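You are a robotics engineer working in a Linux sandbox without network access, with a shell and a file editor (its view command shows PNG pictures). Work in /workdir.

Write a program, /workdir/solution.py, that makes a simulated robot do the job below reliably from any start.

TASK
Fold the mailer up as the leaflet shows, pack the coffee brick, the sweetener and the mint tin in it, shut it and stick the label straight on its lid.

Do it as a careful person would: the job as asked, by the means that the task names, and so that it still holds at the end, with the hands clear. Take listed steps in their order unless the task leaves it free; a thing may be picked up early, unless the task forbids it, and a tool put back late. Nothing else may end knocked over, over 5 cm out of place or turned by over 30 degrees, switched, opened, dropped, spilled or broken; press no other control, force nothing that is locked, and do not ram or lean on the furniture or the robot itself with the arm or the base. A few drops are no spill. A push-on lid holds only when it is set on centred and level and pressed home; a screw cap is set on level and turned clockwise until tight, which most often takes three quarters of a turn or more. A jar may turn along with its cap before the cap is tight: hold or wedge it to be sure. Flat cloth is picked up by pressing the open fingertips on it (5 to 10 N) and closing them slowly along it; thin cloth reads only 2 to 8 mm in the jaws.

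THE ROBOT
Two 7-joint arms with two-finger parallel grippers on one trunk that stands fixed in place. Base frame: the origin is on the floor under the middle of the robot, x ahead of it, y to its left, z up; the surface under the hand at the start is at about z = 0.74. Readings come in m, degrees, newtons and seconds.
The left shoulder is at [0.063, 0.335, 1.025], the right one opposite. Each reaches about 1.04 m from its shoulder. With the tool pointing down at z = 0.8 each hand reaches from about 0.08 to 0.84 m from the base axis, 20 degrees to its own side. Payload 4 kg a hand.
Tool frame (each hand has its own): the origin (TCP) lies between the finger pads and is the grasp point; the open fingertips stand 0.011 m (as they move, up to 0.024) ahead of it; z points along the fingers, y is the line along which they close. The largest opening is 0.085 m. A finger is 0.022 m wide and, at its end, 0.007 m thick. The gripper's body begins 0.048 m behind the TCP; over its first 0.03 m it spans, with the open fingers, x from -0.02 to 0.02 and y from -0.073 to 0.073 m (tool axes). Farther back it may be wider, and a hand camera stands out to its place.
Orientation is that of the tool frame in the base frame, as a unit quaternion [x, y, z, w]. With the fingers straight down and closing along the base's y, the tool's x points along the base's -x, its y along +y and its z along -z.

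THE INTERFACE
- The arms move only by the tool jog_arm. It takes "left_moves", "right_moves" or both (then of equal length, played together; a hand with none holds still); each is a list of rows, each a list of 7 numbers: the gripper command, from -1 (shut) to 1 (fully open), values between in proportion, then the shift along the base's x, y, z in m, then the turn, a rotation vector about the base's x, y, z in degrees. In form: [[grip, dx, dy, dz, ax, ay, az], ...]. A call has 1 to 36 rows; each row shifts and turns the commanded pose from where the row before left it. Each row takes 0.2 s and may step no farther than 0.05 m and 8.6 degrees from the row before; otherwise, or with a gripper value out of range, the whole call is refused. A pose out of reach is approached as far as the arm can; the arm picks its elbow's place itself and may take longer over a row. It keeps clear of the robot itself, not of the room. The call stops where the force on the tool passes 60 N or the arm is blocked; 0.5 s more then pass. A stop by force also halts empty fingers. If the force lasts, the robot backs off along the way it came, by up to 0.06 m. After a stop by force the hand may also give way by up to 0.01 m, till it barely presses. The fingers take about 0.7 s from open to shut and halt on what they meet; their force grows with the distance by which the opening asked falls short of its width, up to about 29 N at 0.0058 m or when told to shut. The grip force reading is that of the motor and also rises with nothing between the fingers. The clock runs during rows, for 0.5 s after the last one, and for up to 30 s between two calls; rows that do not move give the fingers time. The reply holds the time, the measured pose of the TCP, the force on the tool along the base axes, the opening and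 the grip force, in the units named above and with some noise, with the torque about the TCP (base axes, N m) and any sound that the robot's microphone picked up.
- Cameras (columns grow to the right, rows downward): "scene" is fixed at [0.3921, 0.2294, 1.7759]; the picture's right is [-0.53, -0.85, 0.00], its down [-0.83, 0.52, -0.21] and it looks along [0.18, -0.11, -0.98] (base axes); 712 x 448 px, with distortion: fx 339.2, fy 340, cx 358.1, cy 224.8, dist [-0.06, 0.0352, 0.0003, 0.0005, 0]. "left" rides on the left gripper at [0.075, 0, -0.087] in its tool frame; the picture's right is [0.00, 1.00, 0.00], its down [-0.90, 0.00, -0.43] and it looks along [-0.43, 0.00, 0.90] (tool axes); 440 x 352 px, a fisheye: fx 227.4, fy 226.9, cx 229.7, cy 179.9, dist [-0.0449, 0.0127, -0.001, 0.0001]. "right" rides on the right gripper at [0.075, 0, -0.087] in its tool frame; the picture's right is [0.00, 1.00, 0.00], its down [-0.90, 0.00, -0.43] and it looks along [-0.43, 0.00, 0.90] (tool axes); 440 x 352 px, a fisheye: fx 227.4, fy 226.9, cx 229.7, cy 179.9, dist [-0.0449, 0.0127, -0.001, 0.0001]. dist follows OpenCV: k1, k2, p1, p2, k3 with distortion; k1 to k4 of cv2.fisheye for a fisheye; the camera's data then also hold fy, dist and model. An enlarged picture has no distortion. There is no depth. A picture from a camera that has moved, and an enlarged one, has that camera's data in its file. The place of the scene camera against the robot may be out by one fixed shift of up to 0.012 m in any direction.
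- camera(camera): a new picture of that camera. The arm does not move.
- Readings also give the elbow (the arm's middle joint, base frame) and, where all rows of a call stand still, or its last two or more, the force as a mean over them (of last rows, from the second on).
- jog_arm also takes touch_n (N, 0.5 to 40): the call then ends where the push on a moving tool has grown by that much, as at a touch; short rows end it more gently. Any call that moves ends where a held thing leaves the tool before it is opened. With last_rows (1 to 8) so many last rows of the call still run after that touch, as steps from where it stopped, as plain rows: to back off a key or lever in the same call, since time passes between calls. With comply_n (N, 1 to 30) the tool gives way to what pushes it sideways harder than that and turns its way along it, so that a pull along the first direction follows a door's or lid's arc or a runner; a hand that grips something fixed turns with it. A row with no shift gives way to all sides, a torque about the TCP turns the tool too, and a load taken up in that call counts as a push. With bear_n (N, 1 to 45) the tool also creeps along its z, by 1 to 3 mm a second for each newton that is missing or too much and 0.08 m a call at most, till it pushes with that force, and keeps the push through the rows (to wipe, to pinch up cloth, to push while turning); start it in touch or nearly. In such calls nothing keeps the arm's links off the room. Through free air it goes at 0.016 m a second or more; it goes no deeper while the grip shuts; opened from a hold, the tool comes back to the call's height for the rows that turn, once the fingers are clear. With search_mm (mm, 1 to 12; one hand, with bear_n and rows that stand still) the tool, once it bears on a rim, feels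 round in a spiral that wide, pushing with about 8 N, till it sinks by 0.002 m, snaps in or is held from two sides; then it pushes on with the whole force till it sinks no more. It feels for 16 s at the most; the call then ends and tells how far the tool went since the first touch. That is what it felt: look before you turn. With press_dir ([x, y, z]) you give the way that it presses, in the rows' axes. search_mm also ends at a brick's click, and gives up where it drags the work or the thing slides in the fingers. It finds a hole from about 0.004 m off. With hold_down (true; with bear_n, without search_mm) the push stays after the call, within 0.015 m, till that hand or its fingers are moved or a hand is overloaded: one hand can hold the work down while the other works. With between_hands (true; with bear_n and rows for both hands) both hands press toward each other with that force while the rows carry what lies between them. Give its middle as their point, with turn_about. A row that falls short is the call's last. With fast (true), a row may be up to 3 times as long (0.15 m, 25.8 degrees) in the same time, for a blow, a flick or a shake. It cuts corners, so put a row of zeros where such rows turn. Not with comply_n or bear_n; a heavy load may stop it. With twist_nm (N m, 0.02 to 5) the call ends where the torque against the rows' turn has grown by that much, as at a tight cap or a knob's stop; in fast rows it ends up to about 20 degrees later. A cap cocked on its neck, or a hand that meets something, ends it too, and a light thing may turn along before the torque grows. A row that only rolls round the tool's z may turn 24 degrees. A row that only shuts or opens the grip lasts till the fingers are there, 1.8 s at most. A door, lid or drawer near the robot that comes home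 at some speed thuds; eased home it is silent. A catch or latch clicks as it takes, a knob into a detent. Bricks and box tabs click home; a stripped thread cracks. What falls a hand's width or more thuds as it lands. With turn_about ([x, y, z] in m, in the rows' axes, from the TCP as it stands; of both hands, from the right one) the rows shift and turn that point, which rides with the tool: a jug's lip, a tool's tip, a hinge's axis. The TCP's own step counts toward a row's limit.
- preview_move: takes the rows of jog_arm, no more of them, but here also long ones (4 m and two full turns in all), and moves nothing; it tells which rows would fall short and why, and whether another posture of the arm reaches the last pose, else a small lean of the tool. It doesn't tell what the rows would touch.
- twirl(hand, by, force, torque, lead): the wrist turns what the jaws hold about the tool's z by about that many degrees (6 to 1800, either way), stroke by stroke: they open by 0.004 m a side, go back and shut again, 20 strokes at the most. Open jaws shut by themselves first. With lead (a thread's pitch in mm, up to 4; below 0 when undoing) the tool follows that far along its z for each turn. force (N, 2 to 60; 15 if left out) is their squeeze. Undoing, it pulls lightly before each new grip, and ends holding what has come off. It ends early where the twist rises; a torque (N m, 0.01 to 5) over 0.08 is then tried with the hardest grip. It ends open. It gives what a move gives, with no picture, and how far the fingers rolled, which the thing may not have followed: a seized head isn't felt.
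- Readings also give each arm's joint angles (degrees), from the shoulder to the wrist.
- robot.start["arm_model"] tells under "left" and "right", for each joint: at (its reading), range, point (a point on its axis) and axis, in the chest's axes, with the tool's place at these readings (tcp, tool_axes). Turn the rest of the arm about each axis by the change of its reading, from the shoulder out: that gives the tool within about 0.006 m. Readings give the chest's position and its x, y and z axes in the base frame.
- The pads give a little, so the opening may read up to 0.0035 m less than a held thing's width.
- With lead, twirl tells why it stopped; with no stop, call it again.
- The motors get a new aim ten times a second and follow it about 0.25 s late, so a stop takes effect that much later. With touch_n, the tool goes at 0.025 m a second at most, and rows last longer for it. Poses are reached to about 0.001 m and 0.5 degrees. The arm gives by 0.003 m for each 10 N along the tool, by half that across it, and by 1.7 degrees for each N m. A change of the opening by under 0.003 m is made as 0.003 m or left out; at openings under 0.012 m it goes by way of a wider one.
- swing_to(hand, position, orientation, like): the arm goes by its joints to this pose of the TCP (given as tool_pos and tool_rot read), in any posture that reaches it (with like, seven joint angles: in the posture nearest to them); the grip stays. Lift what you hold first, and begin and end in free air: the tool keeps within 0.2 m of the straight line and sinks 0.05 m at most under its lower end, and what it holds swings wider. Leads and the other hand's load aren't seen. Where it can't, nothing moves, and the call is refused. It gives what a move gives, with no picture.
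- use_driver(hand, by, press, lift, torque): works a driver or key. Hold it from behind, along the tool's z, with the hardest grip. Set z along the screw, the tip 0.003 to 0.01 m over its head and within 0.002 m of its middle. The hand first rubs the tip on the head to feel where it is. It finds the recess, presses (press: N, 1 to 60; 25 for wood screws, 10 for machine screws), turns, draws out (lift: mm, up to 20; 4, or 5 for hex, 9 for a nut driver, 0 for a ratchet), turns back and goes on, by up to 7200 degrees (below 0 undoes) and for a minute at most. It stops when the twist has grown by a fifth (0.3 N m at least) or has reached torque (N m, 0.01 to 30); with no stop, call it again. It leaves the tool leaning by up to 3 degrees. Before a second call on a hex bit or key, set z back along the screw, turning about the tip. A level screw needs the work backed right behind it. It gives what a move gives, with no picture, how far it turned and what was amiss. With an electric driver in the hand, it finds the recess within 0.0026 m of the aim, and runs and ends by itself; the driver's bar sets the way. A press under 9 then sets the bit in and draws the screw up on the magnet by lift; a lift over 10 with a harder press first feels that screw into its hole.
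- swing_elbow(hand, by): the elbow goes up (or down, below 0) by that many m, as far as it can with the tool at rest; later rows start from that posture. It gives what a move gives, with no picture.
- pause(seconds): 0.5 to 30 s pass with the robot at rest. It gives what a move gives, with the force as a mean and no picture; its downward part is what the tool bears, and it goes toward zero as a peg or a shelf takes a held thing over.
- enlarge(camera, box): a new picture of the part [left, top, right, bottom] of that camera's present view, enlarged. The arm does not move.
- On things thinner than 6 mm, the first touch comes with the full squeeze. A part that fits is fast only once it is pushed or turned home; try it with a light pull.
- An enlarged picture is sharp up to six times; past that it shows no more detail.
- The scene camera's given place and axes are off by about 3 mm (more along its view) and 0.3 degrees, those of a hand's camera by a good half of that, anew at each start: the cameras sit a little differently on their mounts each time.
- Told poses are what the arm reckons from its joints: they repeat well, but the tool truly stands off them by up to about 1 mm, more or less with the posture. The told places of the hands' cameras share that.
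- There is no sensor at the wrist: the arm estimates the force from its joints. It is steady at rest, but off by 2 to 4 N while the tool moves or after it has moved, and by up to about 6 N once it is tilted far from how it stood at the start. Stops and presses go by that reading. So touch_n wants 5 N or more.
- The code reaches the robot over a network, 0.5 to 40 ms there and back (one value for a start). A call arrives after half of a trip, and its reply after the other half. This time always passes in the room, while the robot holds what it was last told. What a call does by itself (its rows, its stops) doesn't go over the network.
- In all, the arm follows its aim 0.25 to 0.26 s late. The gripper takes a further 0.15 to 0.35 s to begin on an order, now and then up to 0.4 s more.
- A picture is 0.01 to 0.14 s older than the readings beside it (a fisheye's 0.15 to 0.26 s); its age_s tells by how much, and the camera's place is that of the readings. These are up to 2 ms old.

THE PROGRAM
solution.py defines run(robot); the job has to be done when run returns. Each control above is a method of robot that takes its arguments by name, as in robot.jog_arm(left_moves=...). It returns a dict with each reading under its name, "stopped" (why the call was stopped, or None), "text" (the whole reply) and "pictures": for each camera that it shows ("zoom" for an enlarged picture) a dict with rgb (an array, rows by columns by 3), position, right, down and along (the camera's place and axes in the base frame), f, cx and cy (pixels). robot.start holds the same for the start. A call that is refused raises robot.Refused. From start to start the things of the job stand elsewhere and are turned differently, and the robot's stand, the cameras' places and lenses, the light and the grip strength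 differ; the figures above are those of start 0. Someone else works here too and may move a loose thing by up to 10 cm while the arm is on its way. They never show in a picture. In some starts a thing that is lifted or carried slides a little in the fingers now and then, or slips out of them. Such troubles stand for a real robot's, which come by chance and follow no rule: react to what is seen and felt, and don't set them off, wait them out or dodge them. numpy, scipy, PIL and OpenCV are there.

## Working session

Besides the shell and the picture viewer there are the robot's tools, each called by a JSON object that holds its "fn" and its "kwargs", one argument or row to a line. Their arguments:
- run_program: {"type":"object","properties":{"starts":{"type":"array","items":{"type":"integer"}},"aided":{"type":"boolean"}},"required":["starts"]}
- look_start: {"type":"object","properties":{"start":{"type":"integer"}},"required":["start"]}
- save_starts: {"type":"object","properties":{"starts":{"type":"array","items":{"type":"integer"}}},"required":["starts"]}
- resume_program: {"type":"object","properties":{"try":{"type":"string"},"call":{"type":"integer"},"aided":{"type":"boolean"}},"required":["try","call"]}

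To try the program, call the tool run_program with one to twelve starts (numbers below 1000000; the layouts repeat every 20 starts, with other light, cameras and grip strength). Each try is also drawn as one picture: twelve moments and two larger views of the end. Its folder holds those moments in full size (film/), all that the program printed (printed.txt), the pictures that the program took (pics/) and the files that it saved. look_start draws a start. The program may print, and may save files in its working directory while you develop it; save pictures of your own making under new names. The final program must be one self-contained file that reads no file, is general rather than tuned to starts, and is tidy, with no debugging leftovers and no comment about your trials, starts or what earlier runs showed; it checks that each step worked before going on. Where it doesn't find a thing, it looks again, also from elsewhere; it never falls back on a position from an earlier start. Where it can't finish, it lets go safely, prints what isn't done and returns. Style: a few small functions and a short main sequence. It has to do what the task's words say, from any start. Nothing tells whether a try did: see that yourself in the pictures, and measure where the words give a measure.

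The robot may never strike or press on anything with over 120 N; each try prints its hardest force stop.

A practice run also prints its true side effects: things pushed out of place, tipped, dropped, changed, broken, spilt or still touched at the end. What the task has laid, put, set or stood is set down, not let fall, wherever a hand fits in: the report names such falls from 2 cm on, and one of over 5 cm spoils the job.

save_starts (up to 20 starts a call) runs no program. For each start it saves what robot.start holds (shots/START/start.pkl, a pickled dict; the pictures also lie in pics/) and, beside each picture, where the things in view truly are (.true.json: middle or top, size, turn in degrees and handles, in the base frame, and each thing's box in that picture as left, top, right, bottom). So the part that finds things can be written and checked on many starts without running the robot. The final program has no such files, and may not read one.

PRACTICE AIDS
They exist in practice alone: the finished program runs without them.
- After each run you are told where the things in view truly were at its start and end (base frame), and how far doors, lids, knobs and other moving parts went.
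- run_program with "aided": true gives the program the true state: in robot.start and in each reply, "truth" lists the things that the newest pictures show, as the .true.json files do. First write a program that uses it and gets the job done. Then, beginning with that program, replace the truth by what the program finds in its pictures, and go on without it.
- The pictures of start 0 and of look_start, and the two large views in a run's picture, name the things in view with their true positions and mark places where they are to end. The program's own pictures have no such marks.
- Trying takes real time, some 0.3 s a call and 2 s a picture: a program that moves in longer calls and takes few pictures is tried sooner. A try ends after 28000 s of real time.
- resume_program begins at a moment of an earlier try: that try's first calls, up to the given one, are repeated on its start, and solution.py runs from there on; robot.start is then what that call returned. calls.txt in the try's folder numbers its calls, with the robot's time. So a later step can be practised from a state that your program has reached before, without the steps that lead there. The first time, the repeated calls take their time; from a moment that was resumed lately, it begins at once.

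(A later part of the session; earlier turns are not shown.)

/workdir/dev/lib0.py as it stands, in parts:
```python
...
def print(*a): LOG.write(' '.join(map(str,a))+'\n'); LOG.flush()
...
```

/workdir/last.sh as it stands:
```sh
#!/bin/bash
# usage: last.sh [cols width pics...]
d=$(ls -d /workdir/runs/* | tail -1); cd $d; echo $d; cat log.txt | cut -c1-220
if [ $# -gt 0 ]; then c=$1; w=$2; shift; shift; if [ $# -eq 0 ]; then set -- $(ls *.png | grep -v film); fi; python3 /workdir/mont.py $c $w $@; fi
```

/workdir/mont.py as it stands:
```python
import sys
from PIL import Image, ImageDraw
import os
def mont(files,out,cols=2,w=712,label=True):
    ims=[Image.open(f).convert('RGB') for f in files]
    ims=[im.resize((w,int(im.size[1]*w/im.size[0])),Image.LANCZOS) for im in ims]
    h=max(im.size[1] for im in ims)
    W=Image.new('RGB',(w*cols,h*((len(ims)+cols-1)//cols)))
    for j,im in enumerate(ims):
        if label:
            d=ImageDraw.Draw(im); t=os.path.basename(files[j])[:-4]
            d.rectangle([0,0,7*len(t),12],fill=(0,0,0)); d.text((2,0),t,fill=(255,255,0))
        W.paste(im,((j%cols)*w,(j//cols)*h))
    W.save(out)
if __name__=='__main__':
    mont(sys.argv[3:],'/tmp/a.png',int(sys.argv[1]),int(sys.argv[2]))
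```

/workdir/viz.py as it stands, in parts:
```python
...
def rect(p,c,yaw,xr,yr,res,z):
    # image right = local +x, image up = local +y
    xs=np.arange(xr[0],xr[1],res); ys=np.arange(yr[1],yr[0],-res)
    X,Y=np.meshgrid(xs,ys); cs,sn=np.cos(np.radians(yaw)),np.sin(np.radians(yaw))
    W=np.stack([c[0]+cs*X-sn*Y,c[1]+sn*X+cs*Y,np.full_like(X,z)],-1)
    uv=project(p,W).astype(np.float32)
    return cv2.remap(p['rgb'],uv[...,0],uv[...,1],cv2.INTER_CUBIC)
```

View /workdir/runs/015_start12/d.png

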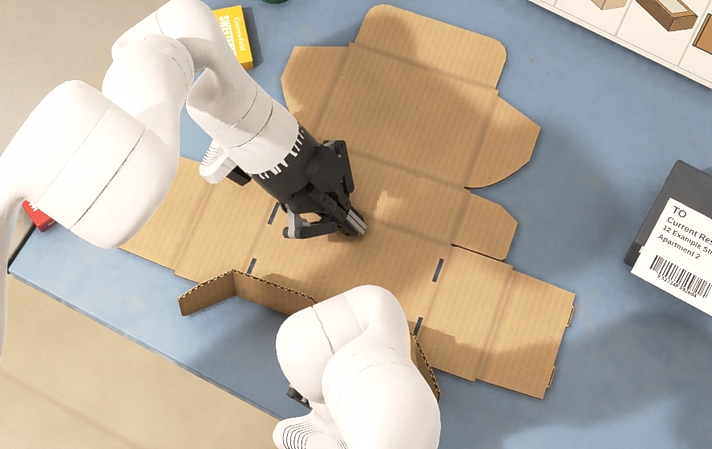

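```bash
cd /workdir; cat runs/015_start12/printed.txt | tail -5 | cut -c1-300; python3 - <<'E'
import json,glob
for s in range(20):
    t=json.load(open(glob.glob(f'shots/{s}/**/*scene*.true.json',recursive=True)[0]))
    t=t if isinstance(t,list) else t['things']
    d={x['name']:x for x in t}
    f=lambda n:'%s (%.2f,%.2f) %4.0f'%(n[:4],*d[n]['centre'][:2],d[n].get('yaw',0)) if n in d else n[:4]+' -'
    print(s,' | '.join(f(n) for n in ('mailer','coffee brick','sweetener','mint tin','label')))
E
```

```text
0 mail (0.48,0.00)  -96 | coff (0.49,0.33) -136 | swee (0.62,0.25) -131 | mint (0.84,0.28)  -68 | labe (0.72,-0.24) -113
1 mail (0.51,0.11) -106 | coff (0.45,0.43)  -35 | swee (0.73,0.34) -164 | mint (0.75,0.26)  165 | labe (0.67,-0.30)  -76
2 mail (0.45,-0.06)  -80 | coff (0.38,0.23)  -73 | swee (0.48,0.26)   18 | mint (0.58,0.19) -108 | labe (0.61,-0.32) -100
3 mail (0.38,0.10) -130 | coff (0.31,0.34)  108 | swee (0.41,0.37)  -45 | mint (0.69,0.29)  -86 | labe (0.48,-0.27)  -75
4 mail (0.69,0.04)   96 | coff (0.43,0.24)  -91 | swee (0.53,0.26) -139 | mint (0.79,0.34)  158 | labe (0.54,-0.32)  -98
5 mail (0.40,0.04)  -93 | coff (0.56,0.29) -100 | swee (0.30,0.31)   70 | mint (0.69,0.24)  115 | labe (0.49,-0.30)  -69
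6 mail (0.57,0.09)  -95 | coff (0.44,0.36)  -23 | swee (0.74,0.30) -155 | mint (0.84,0.36)   -6 | labe (0.68,-0.26) -128
7 mail (0.43,0.06) -118 | coff (0.43,0.34)   -3 | swee (0.67,0.26)  130 | mint (0.30,0.29) -102 | labe (0.61,-0.36)  -65
8 mail (0.39,-0.02)  -74 | coff (0.29,0.33)    3 | swee (0.56,0.25)   91 | mint (0.67,0.21)   42 | labe (0.47,-0.40)  -66
9 mail (0.50,-0.14)   14 | coff (0.36,0.24)   22 | swee (0.54,0.24)  179 | mint (0.66,0.23)   -2 | labe (0.65,-0.33) -128
10 mail (0.39,-0.04) -110 | coff (0.39,0.29)   59 | swee (0.28,0.24) -110 | mint (0.59,0.13) -101 | labe (0.57,-0.35)  -76
11 mail (0.42,-0.02) -101 | coff (0.76,0.09)  120 | swee (0.58,0.28)  146 | mint (0.63,0.15)  -29 | labe (0.38,-0.43)  -95
12 mail (0.54,0.10)  -83 | coff (0.47,0.42)  156 | swee (0.73,0.35) -139 | mint (0.82,0.34)  -29 | labe (0.71,-0.23)  -93
13 mail (0.38,0.14) -121 | coff (0.30,0.37)  -34 | swee (0.62,0.33)   10 | mint (0.61,0.26)  -82 | labe (0.52,-0.30)  -65
14 mail (0.54,-0.01)  -98 | coff (0.69,0.21)  171 | swee (0.60,0.31)  -71 | mint (0.79,0.17)  -62 | labe (0.66,-0.39)  -70
15 mail (0.44,-0.03)  -61 | coff (0.72,0.28)  -49 | swee (0.41,0.33)   53 | mint (0.61,0.31)  -19 | labe (0.60,-0.32)  -76
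16 mail (0.46,0.01)  -60 | coff (0.39,0.36)  -96 | swee (0.76,0.31)  -25 | mint (0.55,0.31) -108 | labe (0.60,-0.30)  -92
17 mail (0.59,0.10)  -94 | coff (0.43,0.33)   68 | swee (0.53,0.43) -144 | mint (0.75,0.31)  -78 | labe (0.49,-0.30)  -86
18 mail (0.44,-0.12)  -77 | coff (0.40,0.20) -144 | swee (0.55,0.20)   81 | mint (0.80,0.15)  -99 | labe (0.51,-0.43)  -91
19 mail (0.34,-0.12)  -95 | coff (0.52,0.12)  -60 | swee (0.66,0.21)  158 | mint (0.66,0.09)  -65 | labe (0.45,-0.45)  -77
```

```bash
cd /workdir; cat > dev/lib1.py <<'E'
import numpy as np, cv2, pickle
from scipy.spatial.transform import Rotation as Rot
from PIL import Image
np.set_printoptions(precision=1, suppress=True, linewidth=160)
X, Y, Z = np.eye(3)
sin=lambda a:np.sin(np.radians(a)); cos=lambda a:np.cos(np.radians(a))
def unit(v): v=np.asarray(v,float); return v/np.linalg.norm(v)
def rot(axis,deg): return Rot.from_rotvec(np.radians(deg)*unit(axis)).as_matrix()
def tool(along, cam):
    z=unit(along); x=unit(np.asarray(cam,float)-z*np.dot(cam,z)); return np.column_stack([x,np.cross(z,x),z])
def project(p,P):
    P=np.asarray(P,float); d=P-np.asarray(p['position'])
    x,y,z=d@np.asarray(p['right']),d@np.asarray(p['down']),d@np.asarray(p['along'])
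    k=p.get('dist'); fy=p.get('fy',p['f'])
    if p.get('model')=='fisheye':
        r=np.hypot(x,y)+1e-12; t=np.arctan2(r,z); td=t*(1+k[0]*t**2+k[1]*t**4+k[2]*t**6+k[3]*t**8)
        u,v=x/r*td,y/r*td
    else:
        u,v=x/z,y/z
        if k is not None:
            r2=u*u+v*v; s=1+k[0]*r2+k[1]*r2**2+k[4]*r2**3
            u,v=u*s+2*k[2]*u*v+k[3]*(r2+2*u*u),v*s+k[2]*(r2+2*v*v)+2*k[3]*u*v
    return np.stack([p['f']*u+p['cx'],fy*v+p['cy']],-1)
TIP=0.0235
LOG=open('log.txt','w')
def print(*a): LOG.write(' '.join(map(str,a))+'\n'); LOG.flush()
def G(mm): return float(np.clip(mm/42.5-1,-1,1))
class Bot:
    """poses in the mailer frame, mm; waypoints (x,y,z[,R][,grip mm])"""
    def __init__(s,robot):
        s.r=robot; s.last=robot.start; s.cmd={}; s.grip={}; s.pics=dict(robot.start.get('pictures',{})); s.T={}; s.now={}
        for h in ('left','right'):
            s.cmd[h]=s.pose(h); s.grip[h]=G(s.last[h+'_opening']*1000)
            if s.grip[h]<-0.9: s.grip[h]=-1
        s.note(robot.start)
        if 'mailer' not in s.T: s.note(robot.camera(camera='scene'))
        s.frame()
    def note(s,r):
        if 'left_tool_pos' in r: s.last=r
        s.pics.update(r.get('pictures') or {})
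        t=r.get('truth')
        if t:
            s.now={}
            for x in (t if isinstance(t,list) else t['things']): s.T[x['name']]=x; s.now[x['name']]=x
        return r
    def pose(s,h):
        R=Rot.from_quat(s.last[h+'_tool_rot']).as_matrix()
        return np.array(s.last[h+'_tool_pos'])+R[:,2]*TIP,R
    def sync(s,h): s.cmd[h]=s.pose(h)
    def parse(s,h,w):
        p,R=s.cmd[h]; w=list(w); g=None
        if w and np.ndim(w[0])==0 and len(w)>=3: p=s.P(*w[:3]); w=w[3:]
        for e in w:
            if np.ndim(e)==2: R=s.R@e
            elif np.ndim(e)==1: p=s.P(*e)
            else: g=G(e)
        return p,R,g
    def move(s,left=None,right=None,speed=0.15,turn=40,wait=0,**kw):
        W={h:(w if isinstance(w,list) else [w]) for h,w in (('left',left),('right',right)) if w is not None}
        rows={h:[] for h in W}
        for k in range(max(len(w) for w in W.values())):
            goal={};n=1
            for h,w in W.items():
                p0,R0=s.cmd[h]; p1,R1,g=s.parse(h,w[min(k,len(w)-1)])
                if g is not None: s.grip[h]=g
                rv=Rot.from_matrix(R1@R0.T).as_rotvec(); goal[h]=(p0,R0,p1,R1,rv)
                n=max(n,int(np.ceil(np.linalg.norm(p1-p0)/(min(speed,0.22)*0.2)-1e-6)),int(np.ceil(np.degrees(np.linalg.norm(rv))/(min(turn,42)*0.2)-1e-6)))
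            for h,(p0,R0,p1,R1,rv) in goal.items():
                prev=p0-R0[:,2]*TIP
                for i in range(1,n+1):
                    R=Rot.from_rotvec(rv*i/n).as_matrix()@R0; t=p0+(p1-p0)*i/n-R[:,2]*TIP
                    rows[h].append([float(s.grip[h]),*map(float,t-prev),*map(float,np.degrees(rv)/n)]); prev=t
                s.cmd[h]=(p1,R1)
        for h in rows: rows[h]+=[[float(s.grip[h]),0,0,0,0,0,0]]*wait
        N=len(next(iter(rows.values())))
        for i in range(0,N,36):
            r=s.note(s.r.jog_arm(**{h+'_moves':v[i:i+36] for h,v in rows.items()},**kw)); short=False
            for l in r['text'].split('\n'):
                if any(w in l for w in ('short','sound','click','heard','note','reach')): print('   TEXT',l[:200]); short|='short' in l
            if r['stopped'] or short:
                print('   STOP',(r['stopped'] or '')[:90])
                for h in rows: s.sync(h)
                break
        if 'bear_n' in kw or 'comply_n' in kw:
            for h in rows: s.sync(h)
        return r
    def go(s,h,w,**kw): return s.move(**{h:w},**kw)
    def frame(s):
        m=s.T['mailer']; s.O=np.array([*m['centre'][:2],0.74]); s.R=rot(Z,m['yaw']+90)@rot(Z,-90)
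    def P(s,x,y,z): return s.O+s.R@np.array([x,y,z])/1000
    def loc(s,p): return np.round(s.R.T@(np.asarray(p)-s.O)*1000,1)
    def rep(s,tag,hs=('left','right')):
        o=tag+' t=%.0f'%s.last['clock']
        for h in hs:
            o+=' | %s %s e%s F%s o%.1f'%(h[0],s.loc(s.pose(h)[0]),np.round(s.R.T@(s.pose(h)[0]-s.cmd[h][0])*1000,1),np.round(s.R.T@s.last[h+'_contact_force'],1),s.last[h+'_opening']*1000)
        print(o); s.ang()
    def ang(s):
        ab=lambda n:''.join(w[0] for w in n.split()[1:]) if n not in('mailer lid',) else 'lid'
        m=s.now.get('mailer')
        print('    ',' '.join(map(str,(s.loc(m['centre']),m['yaw'],m['tilt']))) if m else '',' '.join('%s=%.0f'%(ab(n),t['now']) for n,t in sorted(s.now.items()) if 'now' in t and n.startswith('mailer') and abs(t['now'])>1.5))
    def shot(s,name,c=(0,50,0),half=0.25,cam='scene'):
        if cam!='scene':
            r=s.note(s.r.camera(camera=cam)); Image.fromarray(r['pictures'][cam]['rgb']).save(name+'.png'); return r['pictures'][cam]
        if 'scene' not in s.pics: s.note(s.r.camera(camera='scene'))
        p=s.pics['scene']; u,v=project(p,s.P(*c)); w=half*p['f']/np.linalg.norm(s.P(*c)-p['position'])
        box=[int(max(0,u-w*1.3)),int(max(0,v-w)),int(min(712,u+w*1.3)),int(min(448,v+w))]
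        r=s.note(s.r.enlarge(camera='scene',box=box)); Image.fromarray(r['pictures']['zoom']['rgb']).save(name+'.png'); return r['pictures']['zoom']
    def swing(s,h,tip,R,grip=None,j3=0):
        tip=s.P(*tip); R=s.R@R
        t=tip-R[:,2]*TIP; w=t-R[:,2]*0.31; sg=1 if h=='right' else -1
        j1=np.degrees(np.arctan2(sg*w[1]+0.335,w[0]-0.06))
        r=s.note(s.r.swing_to(hand=h,position=list(map(float,t)),orientation=list(map(float,Rot.from_matrix(R).as_quat())),like=[float(j1),40,j3,85,0,55,0]))
        s.cmd[h]=(tip,R)
        if r['stopped']: print('   SWINGSTOP',r['stopped']); s.sync(h)
        if grip is not None and G(grip)!=s.grip[h]: s.go(h,(grip,))
        print('   swing',h,s.last[h+'_joint angles'])
    def hold(s,h,x,y,n=35):
        s.go(h,[(x,y,40),(x,y,11)])
        s.go(h,(),wait=8,bear_n=n,hold_down=True,press_dir=[0,0,-1])
    def lift(s,h,z=60):
        p=s.loc(s.pose(h)[0]); s.go(h,(p[0],p[1],z))
    def pause(s,t): s.note(s.r.pause(seconds=t))
E
cat > dev/e4.py <<'E'
def edge_lift(b,h,hinge,out,L,second=(25,35,45,55)):
    """hinge: point (x,y) on the crease; out: unit direction to the free edge"""
    hinge=np.array(hinge,float); out=np.array(out,float)
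    def at(d,z): return (*(hinge+out*(d+11.3)),z)
    arc=lambda a,k,dz=0: at(L*cos(a)-k,L*sin(a)+dz)
    b.go(h,[at(L+6,40),at(L+6,4)])
    b.go(h,[at(L+6,-0.5),at(L,-0.5),at(L-12,-0.5)],speed=0.03,wait=1); b.rep('push')
    b.go(h,[arc(a,12) for a in (6,14,22,30,38)]+[at(L+9,40)],speed=0.2); b.rep('arc',[h])
    b.go(h,[at(L+9,3),at(L-11,3)]+[arc(a,8,-12) for a in second],speed=0.06); b.rep('second',[h])
def run(robot):
    b=Bot(robot)
    b.swing('left',(-60,40,150),tool((0.7,-0.1,-1),(-1,0,0)),0)
    RR=tool((0,0,-1),(0,-1,0))
    b.go('right',(25,-152,80,RR,0))
    b.hold('left',0,45)
    edge_lift(b,'right',(25,-66.5),(0,-1),68.5)
    b.frame()
    def at(a,r=52,x=70): return (x,-66.5-11.3-r*cos(a)-1.2*sin(a),1.2+r*sin(a)-1.2*cos(a))
    b.go('right',[(25,-100,45),(70,-100,45)]+[at(t) for t in (90,105,120,135,150)],speed=0.1,wait=1); b.pause(10); b.rep('fold')
    b.go('right',[at(120),at(90),(70,-110,50),(70,-130,100)]); b.rep('rest',['right'])
    b.lift('left',100); b.frame()
    b.swing('right',(60,345,100),tool((0,0,-1),(0,1,0)))
    b.go('left',(-10,180,100))
    b.hold('left',-10,180)
    edge_lift(b,'right',(25,265),(0,1),63.5)
    b.go('right',(25,350,45)); b.rep('flap',['right'])
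    b.lift('left',120); b.frame()
    b.go('left',(-70,-25,120,tool((1.2,0.2,-1),(-1,0,0))))
    b.hold('left',-70,-25); b.rep('hold')
    b.shot('a')
    b.go('right',[(0,350,14),(0,305,14)],speed=0.08); b.rep('in',['right'])
    for a,dz,dy in ((5,14,28),(12,14,24),(25,14,15),(45,10,5),(60,-10,0),(80,-15,0),(100,-15,0)):
        b.go('right',(0,66.5+198.5*cos(a)+11.3+dy,198.5*sin(a)+dz),speed=0.1); b.rep('back%d'%a,['right'])
    b.shot('b')
E
cat dev/lib1.py dev/e4.py > solution.py
```

```text
(no output)
```

{"fn": "run_program", "kwargs": {
  "starts": [12],
  "aided": true
}}

```text
start 12: the program crashed; ended at 38 s after 14 calls; force stops 1, the hardest at 60 N; side effects: none; picture: runs/016_start12/film.png
truly, at the start (base frame, m): mailer middle [0.539, 0.102, 0.741], turned -83.0 degrees; coffee brick middle [0.475, 0.422, 0.751], turned 156.0 degrees; mailer inside top [0.543, 0.102, 0.743], turned -83.0 degrees; sweetener middle [0.728, 0.353, 0.75], turned -139.0 degrees; mint tin middle [0.823, 0.344, 0.75], turned -29.0 degrees; label middle [0.71, -0.226, 0.815], turned -93.0 degrees; mailer left inner wall middle [0.513, 0.313, 0.741], turned to 0.0 degrees (shut 90.0, open 0.0); mailer left wall top middle [0.518, 0.276, 0.741], turned to 0.0 degrees (shut 90.0, open 0.0); mailer right front ear middle [0.455, -0.039, 0.741], turned to -0.0 degrees (shut 90.0, open 0.0); mailer left outer wall middle [0.522, 0.239, 0.741], turned to 0.0 degrees (shut 90.0, open 0.0); mailer front wall middle [0.439, 0.09, 0.741], turned to 0.0 degrees (shut 90.0, open 0.0); mailer left back ear middle [0.622, 0.243, 0.741], turned to 0.0 degrees (shut 90.0, open 0.0); mailer right outer wall middle [0.555, -0.035, 0.741], turned to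 0.0 degrees (shut 90.0, open 0.0); mailer left front ear middle [0.424, 0.219, 0.741], turned to -0.0 degrees (shut 90.0, open 0.0); mailer right wall top middle [0.56, -0.073, 0.741], turned to 0.0 degrees (shut 90.0, open 0.0); mailer right inner wall middle [0.564, -0.11, 0.741], turned to 0.0 degrees (shut 90.0, open 0.0)
truly, at the end (base frame, m): mailer middle [0.554, 0.102, 0.741], turned -82.0 degrees; coffee brick middle [0.475, 0.422, 0.751], turned 156.0 degrees; mailer inside top [0.558, 0.103, 0.743], turned -82.0 degrees; sweetener middle [0.728, 0.353, 0.75], turned -139.0 degrees; mint tin middle [0.823, 0.344, 0.75], turned -29.0 degrees; label middle [0.71, -0.226, 0.815], turned -93.0 degrees; mailer back wall middle [0.655, 0.117, 0.742], turned to -0.0 degrees (shut 90.0, open 0.0); mailer right front ear middle [0.476, -0.041, 0.75], turned to -0.0 degrees (shut 90.0, open 0.0); mailer front wall middle [0.456, 0.088, 0.751], turned to 15.7 degrees (shut 90.0, open 0.0); mailer left back ear middle [0.634, 0.246, 0.742], turned to 0.4 degrees (shut 90.0, open 0.0); mailer left outer wall middle [0.534, 0.239, 0.742], turned to 0.1 degrees (shut 90.0, open 0.0); mailer lid middle [0.753, 0.132, 0.741], turned to -0.0 degrees (shut 90.0, open 0.0); mailer right outer wall middle [0.575, -0.034, 0.742], turned to 0.1 degrees (shut 90.0, open 0.0); mailer right back ear middle [0.672, -0.012, 0.742], turned to 0.3 degrees (shut 90.0, open 0.0); mailer left wall top middle [0.529, 0.276, 0.742], turned to -0.1 degrees (shut 90.0, open 0.0); mailer right wall top middle [0.58, -0.072, 0.742], turned to -0.1 degrees (shut 90.0, open 0.0)
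truly, parts that move: mailer left inner wall turns from 90 (shut) to 0 (open) degrees: 0 at the start, 0 to 0 on the way, 0 at the end; mailer left wall top turns from 90 (shut) to 0 (open) degrees: 0 at the start, -0.1 to 0 on the way, -0.1 at the end; mailer right front ear turns from 90 (shut) to 0 (open) degrees: -0 at the start, -0 to -0 on the way, -0 at the end; mailer left outer wall turns from 90 (shut) to 0 (open) degrees: 0 at the start, 0 to 0.3 on the way, 0.1 at the end; mailer front wall turns from 90 (shut) to 0 (open) degrees: 0 at the start, 0 to 15.7 on the way, 15.7 at the end; mailer left back ear turns from 90 (shut) to 0 (open) degrees: 0 at the start, 0 to 0.4 on the way, 0.4 at the end; mailer right outer wall turns from 90 (shut) to 0 (open) degrees: 0 at the start, 0 to 0.3 on the way, 0.1 at the end; mailer left front ear turns from 90 (shut) to 0 (open) degrees: -0 at the start, -0 to -0 on the way, -0 at the end
Traceback (most recent call last):
  File "solution.py", line 144, in run
    b.swing('right',(60,345,100),tool((0,0,-1),(0,1,0)))
    ~~~~~~~^^^^^^^^^^^^^^^^^^^^^^^^^^^^^^^^^^^^^^^^^^^^^
  File "solution.py", line 112, in swing
    r=s.note(s.r.swing_to(hand=h,position=list(map(float,t)),orientation=list(map(float,Rot.from_matrix(R).as_quat())),like=[float(j1),40,j3,85,0,55,0]))
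             ~~~~~~~~~~~~^^^^^^^^^^^^^^^^^^^^^^^^^^^^^^^^^^^^^^^^^^^^^^^^^^^^^^^^^^^^^^^^^^^^^^^^^^^^^^^^^^^^^^^^^^^^^^^^^^^^^^^^^^^^^^^^^^^^^^^^^^^^^^^
Refused: it found no way there; nothing moved
```

```bash
cd /workdir; ./last.sh 2 600
```

```text
/workdir/runs/016_start12
   swing left [19.2, 43.3, 38.5, 89.0, -61.1, 79.2, -59.5]
push t=17 | l [ 0.6 49.3  9. ] e[0.2 3.3 0.1] F[-4.5 -5.  32.7] o0.0 | r [  25.5 -143.2    0.4] e[ 0.5 -8.9  0.9] F[  2.5 -11.1   5.4] o0.0
     [0.5 4.  1. ] -83.0 0 
arc t=18 | r [  25.4 -155.6   40.1] e[ 0.4 -0.3  0.1] F[-0.4  1.5 -1.6] o0.0
     [0.7 6.  1. ] -83.0 0 fw=3
   STOP stopped in row 11 (left hand): the force on the tool passed its limit at 60 N (the reading
second t=21 | r [  26.  -121.    41.7] e[0. 0. 0.] F[-1.1  0.4  0.2] o0.0
     [ 1. 16.  1.] -82.0 0 fw=16
fold t=35 | l [-0.  39.9  9.6] e[-0.   9.9  0.7] F[-1.4  0.5  2.6] o0.0 | r [ 69.7 -34.5  27.7] e[-0.3 -1.1 -0.5] F[-1.6 -1.1 -0.5] o0.0
     [ 1.  -0.1  1. ] -82.0 0 fw=16
rest t=37 | r [  69.4 -131.4  100.1] e[-0.6 -1.4  0.1] F[ 1.1  3.7 -1.2] o0.0
     [ 1.  -0.1  1. ] -82.0 0 fw=16Traceback (most recent call last):
  File "/workdir/mont.py", line 16, in <module>
    mont(sys.argv[3:],'/tmp/a.png',int(sys.argv[1]),int(sys.argv[2]))
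    ~~~~^^^^^^^^^^^^^^^^^^^^^^^^^^^^^^^^^^^^^^^^^^^^^^^^^^^^^^^^^^^^^
  File "/workdir/mont.py", line 7, in mont
    h=max(im.size[1] for im in ims)
ValueError: max() iterable argument is empty
```

```bash
cd /workdir; cat viz.py | head -50; cat mont.py; python3 - <<'E'
import pickle,json
d=pickle.load(open('shots/0/start.pkl','rb'))
print(json.dumps(d['arm_model']['right'])[:1800])
E
```

```text
import numpy as np, cv2
def project(p,P):
    P=np.asarray(P,float); d=P-np.asarray(p['position'])
    x,y,z=d@np.asarray(p['right']),d@np.asarray(p['down']),d@np.asarray(p['along'])
    k=p.get('dist'); fy=p.get('fy',p['f'])
    if p.get('model')=='fisheye':
        r=np.hypot(x,y)+1e-12; t=np.arctan2(r,z); td=t*(1+k[0]*t**2+k[1]*t**4+k[2]*t**6+k[3]*t**8)
        u,v=x/r*td,y/r*td
    else:
        u,v=x/z,y/z
        if k is not None:
            r2=u*u+v*v; s=1+k[0]*r2+k[1]*r2**2+k[4]*r2**3
            u,v=u*s+2*k[2]*u*v+k[3]*(r2+2*u*u),v*s+k[2]*(r2+2*v*v)+2*k[3]*u*v
    return np.stack([p['f']*u+p['cx'],fy*v+p['cy']],-1)
def rect(p,c,yaw,xr,yr,res,z):
    # image right = local +x, image up = local +y
    xs=np.arange(xr[0],xr[1],res); ys=np.arange(yr[1],yr[0],-res)
    X,Y=np.meshgrid(xs,ys); cs,sn=np.cos(np.radians(yaw)),np.sin(np.radians(yaw))
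    W=np.stack([c[0]+cs*X-sn*Y,c[1]+sn*X+cs*Y,np.full_like(X,z)],-1)
    uv=project(p,W).astype(np.float32)
    return cv2.remap(p['rgb'],uv[...,0],uv[...,1],cv2.INTER_CUBIC)
import sys
from PIL import Image, ImageDraw
import os
def mont(files,out,cols=2,w=712,label=True):
    ims=[Image.open(f).convert('RGB') for f in files]
    ims=[im.resize((w,int(im.size[1]*w/im.size[0])),Image.LANCZOS) for im in ims]
    h=max(im.size[1] for im in ims)
    W=Image.new('RGB',(w*cols,h*((len(ims)+cols-1)//cols)))
    for j,im in enumerate(ims):
        if label:
            d=ImageDraw.Draw(im); t=os.path.basename(files[j])[:-4]
            d.rectangle([0,0,7*len(t),12],fill=(0,0,0)); d.text((2,0),t,fill=(255,255,0))
        W.paste(im,((j%cols)*w,(j//cols)*h))
    W.save(out)
if __name__=='__main__':
    mont(sys.argv[3:],'/tmp/a.png',int(sys.argv[1]),int(sys.argv[2]))
{"at": [-8.51, 31.5, -45.84, 78.88, 22.45, 78.82, 142.51], "range": [[-175.0, 175.0], [-126.0, 126.0], [-175.0, 175.0], [2.0, 145.0], [-175.0, 175.0], [-117.0, 117.0], [-175.0, 175.0]], "point": [[0.06, -0.33, -0.1284], [0.0592, -0.3353, 0.0], [0.167, -0.3579, 0.1794], [0.2725, -0.3692, 0.3611], [0.4319, -0.2402, 0.3234], [0.5145, -0.177, 0.303], [0.5145, -0.1767, 0.1355]], "axis": [[0.0, 0.0, 1.0], [0.148, 0.989, 0.0], [-0.5168, 0.0773, -0.8526], [-0.5019, 0.7795, 0.3749], [-0.7802, -0.5951, 0.1927], [-0.6064, 0.7952, 0.0001], [-0.001, -0.0009, 1.0]], "slides": [false, false, false, false, false, false, false], "tcp": [0.5147, -0.1766, -0.0065], "tool_axes": [[-1.0, 0.0028, -0.001], [0.0028, 1.0, 0.0009], [0.001, 0.0009, -1.0]]}
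```

```bash
cd /workdir; cat > /tmp/lay.py <<'E'
import pickle,numpy as np,cv2,sys
sys.path.insert(0,'/workdir')
from viz import *
half=np.array([(0,-135),(137,-132),(162,-118),(162,-69),(249,-64),(249,64),(162,69),(162,118),(137,132),(100,137),(152,193),(152,238),(92,259),(87,329),(0,329)])
out=np.vstack([half,half[::-1]*[-1,1]])/1000
T=[]
for s in range(20):
    d=pickle.load(open(f'shots/{s}/start.pkl','rb')); p=d['pictures']['scene']
    res=0.003
    im=rect(p,(0,0),-90,(-0.55,0.55),(0.1,1.0),res,0.74).copy()
    q=out+[-0.0,0.42]
    pts=np.stack([(q[:,0]+0.55)/res,(1.0-q[:,1])/res],1).astype(np.int32)
    cv2.polylines(im,[pts],True,(255,0,0),1); cv2.putText(im,str(s),(5,20),0,0.7,(255,255,0),2)
    T.append(im[:300,:366])
W=np.vstack([np.hstack(T[i:i+5]) for i in range(0,20,5)])
cv2.imwrite('/tmp/a.png',W[...,::-1])
E
python3 /tmp/lay.py
```

```text
(no output)
```

View /tmp/a.png

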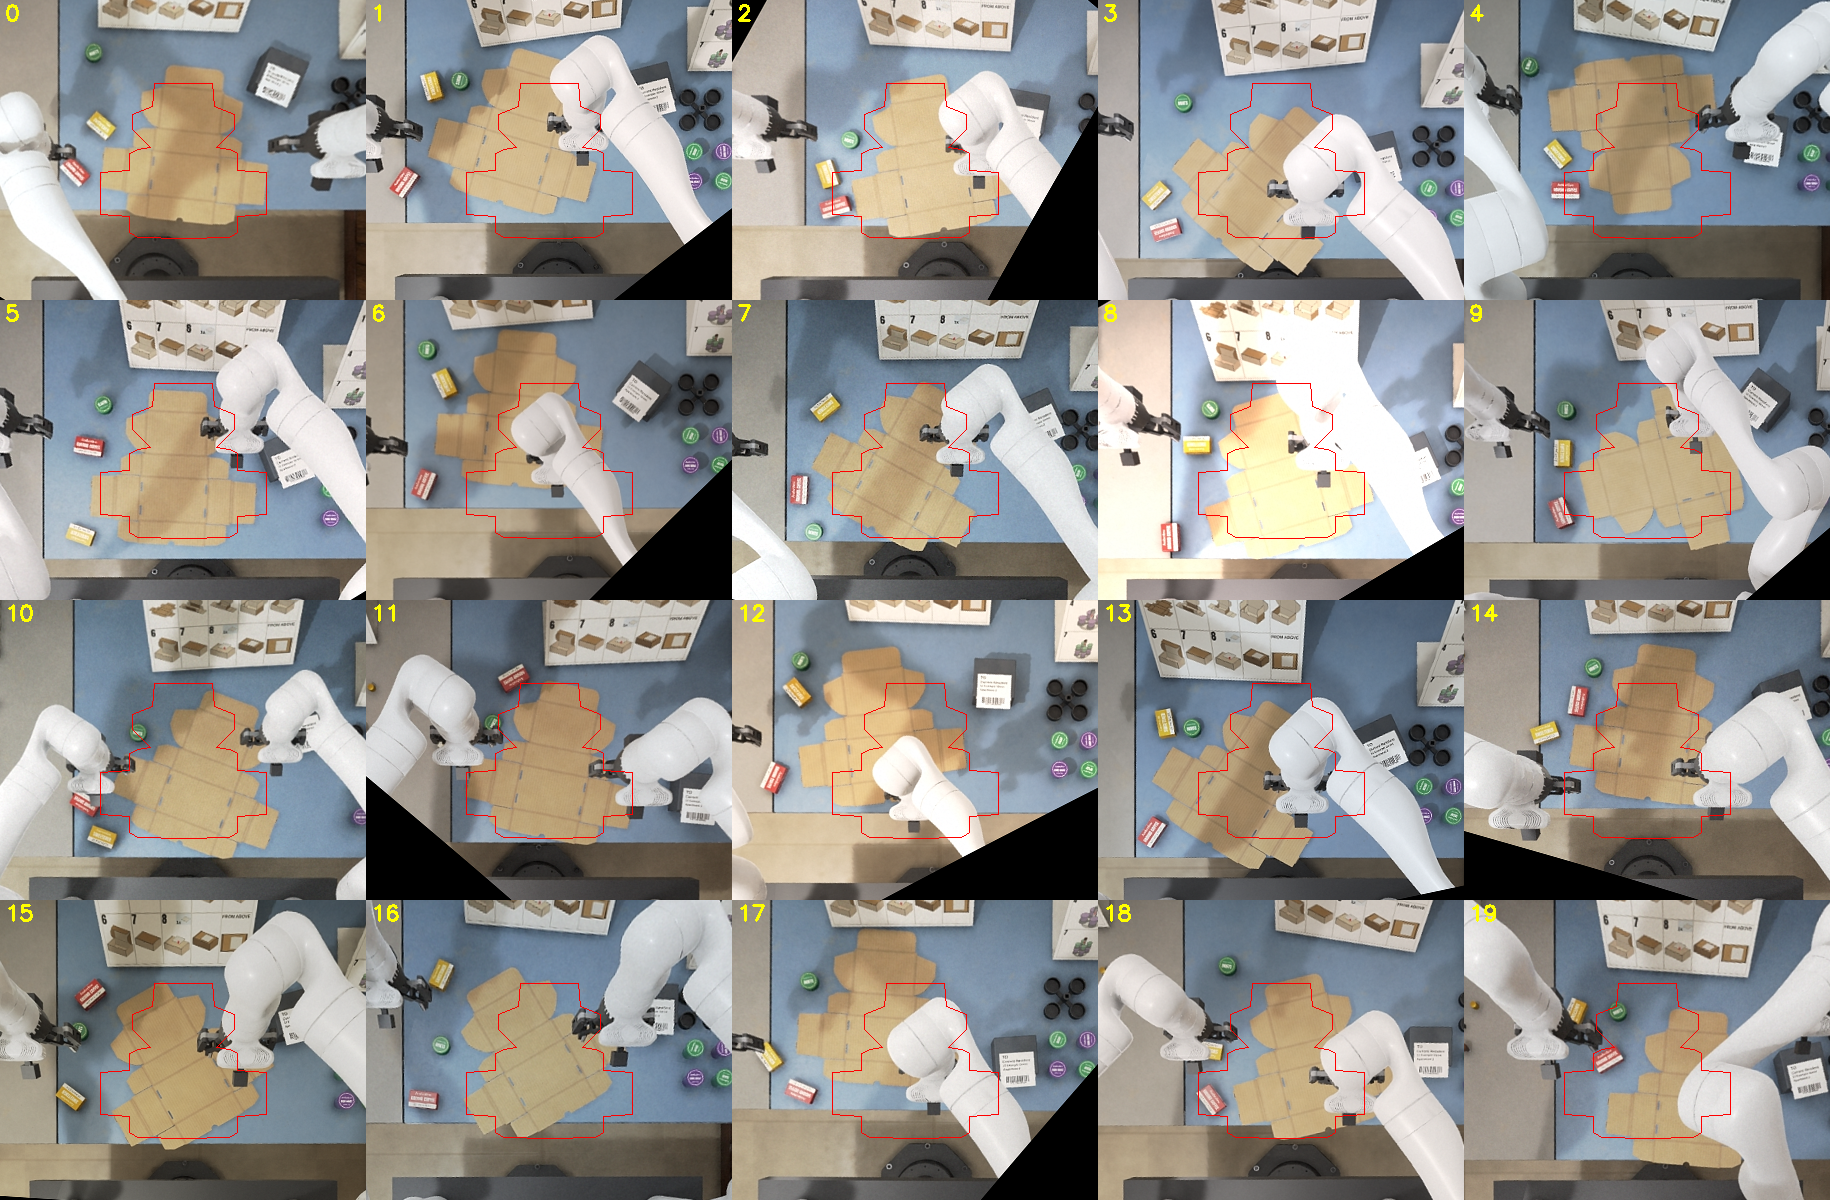

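```bash
cd /workdir; cat > dev/kin.py <<'E'
import numpy as np,pickle
from scipy.spatial.transform import Rotation as Rot
from scipy.optimize import least_squares
D=pickle.load(open('/workdir/shots/0/start.pkl','rb')); AM=D['arm_model']; CH=np.array([0,0,1.025])
def fk(h,q,pts=False):
    m=AM[h]; R=np.eye(3); t=np.zeros(3); P=[]
    for a,p,d in zip(np.array(m['axis']),np.array(m['point']),np.radians(np.array(q)-m['at'])):
        P.append(R@p+t+CH)
        r=Rot.from_rotvec(a/np.linalg.norm(a)*d).as_matrix(); t=t+R@(p-r@p); R=R@r
    T=R@np.array(m['tool_axes']).T; p=R@np.array(m['tcp'])+t+CH
    return (p,T,np.array(P)) if pts else (p,T)
def ik(h,tip,R,q0=None,j3=0):
    lim=np.array(AM[h]['range']); t=tip-R[:,2]*0.0235; w=t-R[:,2]*0.31; sg=1 if h=='right' else -1
    best=None
    for j7 in ((0,120,-120) if q0 is None else (None,)):
        q=np.array([np.degrees(np.arctan2(sg*w[1]+0.335,w[0]-0.06)),40,j3,85,0,55,j7],float) if q0 is None else np.clip(q0,lim[:,0]+1e-3,lim[:,1]-1e-3)
        def f(x):
            p,T=fk(h,x); return np.r_[(p-t)*1000,Rot.from_matrix(T@R.T).as_rotvec()*300,(x[2]-q[2])*0.01]
        s=least_squares(f,q,bounds=(lim[:,0],lim[:,1])); e=np.linalg.norm(s.fun[:6])
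        if best is None or e<best[1]-0.05: best=(s.x,e)
    return best
def tool(along,cam):
    z=np.array(along,float); z/=np.linalg.norm(z); x=np.array(cam,float)-z*np.dot(cam,z); x/=np.linalg.norm(x); return np.column_stack([x,np.cross(z,x),z])
RM=Rot.from_euler('z',-90,degrees=True).as_matrix()
def chk(h,c,p,along,cam):
    q,e=ik(h,np.array([c[0],c[1],0.74])+RM@np.array(p)/1000,RM@tool(along,cam)); print(h[0],c,p,along,cam,np.round(q).astype(int),'err %.1f'%e)
if __name__=='__main__':
    print(fk('right',AM['right']['at'])[0],fk('left',AM['left']['at'])[0])
    for xc in (0.40,0.42,0.44,0.46):
        for l in (0,0.36,0.7,1):
            chk('right',(xc,0),(45,346,0),(-l,0,-1),(0,1,0))
E
python3 dev/kin.py
```

```text
[ 0.5147 -0.1766  1.0185] [0.5022 0.3759 0.9937]
r (0.4, 0) (45, 346, 0) (0, 0, -1) (0, 1, 0) [  25   86  106    2 -106   94  -23] err 6.3
r (0.4, 0) (45, 346, 0) (-0.36, 0, -1) (0, 1, 0) [ 14  74   0  32 -20  70  -8] err 0.0
r (0.4, 0) (45, 346, 0) (-0.7, 0, -1) (0, 1, 0) [  8  74   0  40 -38  66   8] err 0.0
r (0.4, 0) (45, 346, 0) (-1, 0, -1) (0, 1, 0) [  4  77   0  41 -49  68  18] err 0.0
r (0.42, 0) (45, 346, 0) (0, 0, -1) (0, 1, 0) [  24   86  126    2 -126   93  -23] err 19.1
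r (0.42, 0) (45, 346, 0) (-0.36, 0, -1) (0, 1, 0) [ 14  81   0  17 -20  78 -10] err 0.0
r (0.42, 0) (45, 346, 0) (-0.7, 0, -1) (0, 1, 0) [  7  79   0  29 -37  71   4] err 0.0
r (0.42, 0) (45, 346, 0) (-1, 0, -1) (0, 1, 0) [  4  81   0  31 -48  72  13] err 0.0
r (0.44, 0) (45, 346, 0) (0, 0, -1) (0, 1, 0) [  24   86  130    2 -130   91  -22] err 32.0
r (0.44, 0) (45, 346, 0) (-0.36, 0, -1) (0, 1, 0) [  15   87  112    2 -131   88  -14] err 7.9
r (0.44, 0) (45, 346, 0) (-0.7, 0, -1) (0, 1, 0) [  7  87   0  10 -35  80  -2] err 0.0
r (0.44, 0) (45, 346, 0) (-1, 0, -1) (0, 1, 0) [  4  88   0  14 -46  79   6] err 0.0
r (0.46, 0) (45, 346, 0) (0, 0, -1) (0, 1, 0) [  23   86  132    2 -132   89  -22] err 45.0
r (0.46, 0) (45, 346, 0) (-0.36, 0, -1) (0, 1, 0) [  15   88  127    2 -146   86  -14] err 21.4
r (0.46, 0) (45, 346, 0) (-0.7, 0, -1) (0, 1, 0) [   9   91  119    2 -154   84   -6] err 11.6
r (0.46, 0) (45, 346, 0) (-1, 0, -1) (0, 1, 0) [   6   93  116    2 -161   84   -1] err 9.7
```

```bash
cd /workdir; cat > dev/e4.py <<'E'
def hold(b,h,x,y,n=30,side=(0,0)):
    b.go(h,[(x,y,40),(x,y,14)])
    f0=np.array(b.last[h+'_contact_force'])
    b.go(h,(x,y,-2),speed=0.04,wait=2)
    for i in range(2):
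        f=b.R.T@(b.last[h+'_contact_force']-f0); b.rep('hold',[h])
        d=(f-[*side,n])/[1.5,1.5,2.0]
        b.go(h,tuple(b.loc(b.cmd[h][0])+d),speed=0.04,wait=2)
    b.rep('hold',[h])
def run(robot):
    b=Bot(robot)
    b.swing('left',(-60,40,150),tool((0.7,-0.1,-1),(-1,0,0)),0)
    RR=tool((0,0,-1),(0,-1,0))
    b.go('right',(25,-152,80,RR,0))
    hold(b,'left',0,45)
    b.go('right',[(25,-150,4)]); b.go('right',(25,-150,-0.5),speed=0.03)
    d=list(b.R@Y)
    b.go('right',(),wait=8,bear_n=15,press_dir=d); b.rep('bear')
    for dz in (10,10,10,10,10):
        p=b.loc(b.cmd['right'][0]); b.go('right',(p[0],p[1],p[2]+dz),speed=0.02,bear_n=15,press_dir=d); b.rep('up')
    b.go('right',(25,-160,60)); b.rep('off')
E
cat dev/lib1.py dev/e4.py > solution.py
```

```text
(no output)
```

{"fn": "run_program", "kwargs": {
  "starts": [2],
  "aided": true
}}

```text
start 2: the program ran to its end; ended at 32 s after 16 calls; force stops 0; side effects: parcel is still touched; picture: runs/017_start2/film.png
truly, at the start (base frame, m): mailer middle [0.445, -0.063, 0.741], turned -80.0 degrees; coffee brick middle [0.381, 0.233, 0.751], turned -73.0 degrees; mailer inside top [0.449, -0.063, 0.743], turned -80.0 degrees; sweetener middle [0.478, 0.256, 0.75], turned 18.0 degrees; mint tin middle [0.58, 0.189, 0.75], turned -108.0 degrees; label middle [0.611, -0.319, 0.815], turned -100.0 degrees; mailer right outer wall middle [0.469, -0.199, 0.741], turned to 0.0 degrees (shut 90.0, open 0.0); mailer right wall top middle [0.476, -0.236, 0.741], turned to 0.0 degrees (shut 90.0, open 0.0); mailer right back ear middle [0.566, -0.174, 0.741], turned to 0.0 degrees (shut 90.0, open 0.0); mailer right inner wall middle [0.483, -0.273, 0.741], turned to 0.0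 degrees (shut 90.0, open 0.0); mailer right front ear middle [0.37, -0.209, 0.741], turned to -0.0 degrees (shut 90.0, open 0.0); label feeder middle [0.646, -0.325, 0.777], turned -100.0 degrees; mailer left back ear middle [0.52, 0.082, 0.741], turned to 0.0 degrees (shut 90.0, open 0.0); mailer left inner wall middle [0.407, 0.146, 0.741], turned to 0.0 degrees (shut 90.0, open 0.0); mailer back wall middle [0.544, -0.045, 0.741], turned to -0.0 degrees (shut 90.0, open 0.0); mailer left lid wing middle [0.622, 0.089, 0.741], turned to 0.0 degrees (shut 90.0, open 0.0)
truly, at the end (base frame, m): mailer middle [0.449, -0.064, 0.741], turned -79.0 degrees; coffee brick middle [0.381, 0.233, 0.751], turned -73.0 degrees; mailer inside top [0.453, -0.063, 0.743], turned -79.0 degrees; sweetener middle [0.478, 0.256, 0.75], turned 18.0 degrees; mint tin middle [0.58, 0.189, 0.75], turned -108.0 degrees; label middle [0.611, -0.319, 0.815], turned -100.0 degrees; mailer back wall middle [0.549, -0.044, 0.741], turned to 0.0 degrees (shut 90.0, open 0.0); mailer front wall middle [0.352, -0.083, 0.751], turned to 16.4 degrees (shut 90.0, open 0.0); mailer left back ear middle [0.522, 0.083, 0.742], turned to 0.0 degrees (shut 90.0, open 0.0); mailer left outer wall middle [0.423, 0.072, 0.742], turned to 0.4 degrees (shut 90.0, open 0.0); mailer right front ear middle [0.378, -0.21, 0.751], turned to 0.0 degrees (shut 90.0, open 0.0); mailer right back ear middle [0.573, -0.172, 0.742], turned to 0.1 degrees (shut 90.0, open 0.0); mailer lid middle [0.646, -0.025, 0.742], turned to -0.0 degrees (shut 90.0, open 0.0); mailer right outer wall middle [0.476, -0.199, 0.742], turned to 0.1 degrees (shut 90.0, open 0.0); mailer left wall top middle [0.415, 0.109, 0.742],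 turned to -0.1 degrees (shut 90.0, open 0.0); mailer left front ear middle [0.328, 0.045, 0.751], turned to 0.0 degrees (shut 90.0, open 0.0)
truly, parts that move: mailer right outer wall turns from 90 (shut) to 0 (open) degrees: 0 at the start, 0 to 0.1 on the way, 0.1 at the end; mailer right wall top turns from 90 (shut) to 0 (open) degrees: 0 at the start, 0 to 0 on the way, 0 at the end; mailer right back ear turns from 90 (shut) to 0 (open) degrees: 0 at the start, 0 to 0.1 on the way, 0.1 at the end; mailer right inner wall turns from 90 (shut) to 0 (open) degrees: 0 at the start, 0 to 0 on the way, 0 at the end; mailer right front ear turns from 90 (shut) to 0 (open) degrees: -0 at the start, -0 to -0 on the way, 0 at the end; mailer left back ear turns from 90 (shut) to 0 (open) degrees: 0 at the start, 0 to 0 on the way, 0 at the end; mailer left inner wall turns from 90 (shut) to 0 (open) degrees: 0 at the start, 0 to 0 on the way, 0 at the end; mailer back wall turns from 90 (shut) to 0 (open) degrees: -0 at the start, -0 to -0 on the way, 0 at the end
```

```bash
cd /workdir; ./last.sh
```

```text
/workdir/runs/017_start2
   swing left [39.8, 32.4, 31.3, 106.8, -65.9, 56.9, -71.0]
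hold t=19 | l [ 0.4 46.2  9.1] e[ 0.4  1.2 11.1] F[-3.4 -2.  20.1] o0.0
     [ 1.  -0.2  1. ] -80.0 0 
hold t=20 | l [ 0.4 46.1  9.1] e[ 2.6  3.6 17.6] F[-2.4 -0.4 28.7] o0.0
     [ 1.  -0.2  1. ] -80.0 0 
hold t=21 | l [ 0.4 46.1  9.1] e[ 4.1  5.1 19.6] F[-1.1  0.8 30.8] o0.0
     [ 1.  -0.2  1. ] -80.0 0 
bear t=26 | l [ 0.  47.6  8.9] e[ 3.8  6.5 19.5] F[-0.2  2.5 29.6] o0.0 | r [  26.4 -143.4   -0.6] e[0. 0. 0.] F[  1.3 -14.3   5.4] o0.0
     [1.3 1.8 1. ] -79.0 0 
up t=27 | l [-0.1 48.9  9.1] e[ 3.7  7.8 19.6] F[-0.1  4.  29.5] o0.0 | r [  27.7 -141.1    7.4] e[0. 0. 0.] F[  1.3 -11.7  -0.6] o0.0
     [1.7 3.8 1. ] -79.0 0 fw=7
up t=28 | l [-0.  49.2  9.1] e[ 3.7  8.1 19.6] F[-0.1  4.3 29.3] o0.0 | r [  27.9 -139.1   17. ] e[0. 0. 0.] F[  2.8 -11.3  -0.5] o0.0
     [1.7 3.8 2. ] -79.0 0 fw=15
up t=29 | l [ 0.  49.3  9.1] e[ 3.7  8.2 19.6] F[-0.   4.5 29.2] o0.0 | r [  27.8 -135.5   27. ] e[0. 0. 0.] F[  3.3 -12.   -1.4] o0.0
     [1.7 3.8 1. ] -79.0 0 fw=24
up t=30 | l [-0.1 49.3  9.1] e[ 3.6  8.3 19.6] F[-0.   4.4 29.3] o0.0 | r [  27.6 -130.1   37.5] e[0. 0. 0.] F[ 4.2 -8.5  1.1] o0.0
     [1.7 3.8 1. ] -79.0 0 fw=34
up t=31 | l [-0.1 49.3  9.1] e[ 3.6  8.3 19.6] F[-0.1  4.3 29.4] o0.0 | r [  26.5 -123.1   47.6] e[0. 0. 0.] F[ 3.4 -6.  -0.1] o0.0
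     [1.7 3.8 1. ] -79.0 0 fw=44
off t=32 | l [-0.1 49.3  9.1] e[ 3.6  8.3 19.6] F[ 0.2  4.4 29.5] o0.0 | r [  23.5 -156.6   61.3] e[-1.5  3.4  1.3] F[-0.5 -0.5  0.5] o0.0
     [1.7 3.8 1. ] -79.0 0 fw=16
```

```bash
cd /workdir; cat > dev/s1.py <<'E'
def hold(b,h,x,y,n=32,side=(0,0),z=9):
    b.go(h,[(x,y,z+60),(x,y,z+5)])
    f0=np.array(b.last[h+'_contact_force'])
    b.go(h,(x,y,z-14),speed=0.04,wait=2)
    for i in range(2):
        f=b.R.T@(b.last[h+'_contact_force']-f0)
        d=(f-[*side,n])/[1.5,1.5,1.8]
        b.go(h,tuple(b.loc(b.cmd[h][0])+d),speed=0.04,wait=2)
def unhold(b,h,z=100):
    p=b.loc(b.pose(h)[0]); b.go(h,[(p[0],p[1],p[2]+2),(p[0],p[1],z)],speed=0.08)
def pry(b,h,edge,out,L,n,rise,gap=6):
    """push on a free edge with n newtons and raise it"""
    edge=np.array(edge,float); out=unit(out); d=list(b.R@[*-out,0])
    p=edge+out*(11.3+gap)
    b.go(h,[(*p,50),(*p,4)]); b.go(h,(*p,-0.5),speed=0.03)
    b.go(h,(),wait=8,bear_n=n,press_dir=d); b.rep('bear')
    p=b.loc(b.cmd[h][0])[:2]
    b.go(h,[(*(p-out*(L-np.sqrt(L*L-z*z))),z) for z in np.linspace(0,rise,5)[1:]],speed=0.02,bear_n=n,press_dir=d); b.rep('pried',[h])
def back_off(b,h,out,far=25):
    p=b.loc(b.pose(h)[0]); q=p[:2]+unit(out)*far; b.go(h,(*q,p[2]),wait=2); b.rep('off',[h])
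def front_wall(b):
    b.swing('left',(-60,40,150),tool((0.7,-0.1,-1),(-1,0,0)),0)
    b.go('right',(25,-152,80,tool((0,0,-1),(0,-1,0)),0))
    hold(b,'left',0,45,side=(0,3))
    pry(b,'right',(25,-135),(0,-1),68.5,14,35); back_off(b,'right',(0,-1)); b.frame()
    pry(b,'right',(25,-135),(0,-1),68.5,12,42)
    def at(a,r=52,x=70): return (x,-66.5-11.3-r*cos(a)-1.2*sin(a),1.2+r*sin(a)-1.2*cos(a))
    b.go('right',[(25,-100,45),(70,-100,45)]+[at(t) for t in (90,105,120,135,150)],speed=0.1,wait=1); b.pause(10); b.rep('fold')
    b.go('right',[at(120),at(90),(70,-110,50),(70,-130,100)]); b.rep('rest',['right'])
    unhold(b,'left'); b.frame()
def back_wall(b):
    b.go('left',(20,-5,100))
    out=unit((0.33,0.95))
    b.swing('right',(130,270,100),tool((0,0,-1),(*out,0)))
    hold(b,'left',20,-5)
    pry(b,'right',(128,246),out,180,7,70); back_off(b,'right',out); b.frame()
    pry(b,'right',(128,246),out,180,7,90); b.shot('a')
    RL=tool((-0.3,0,-1),(*out,0))
    def at(a,r,x=128): return (x,66.5+11.3+r*cos(a),r*sin(a))
    for a,r in ((45,165),(60,160),(75,160),(95,160)):
        b.go('right',(*at(a,r),RL),speed=0.1); b.rep('back%d'%a)
    b.shot('b')
    b.go('right',[at(70,160),at(55,165),(128,220,125)],wait=2); b.rep('rest')
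E
cat > dev/e4.py <<'E'
def run(robot):
    b=Bot(robot); front_wall(b); back_wall(b)
E
cat dev/lib1.py dev/s1.py dev/e4.py > solution.py
```

```text
(no output)
```

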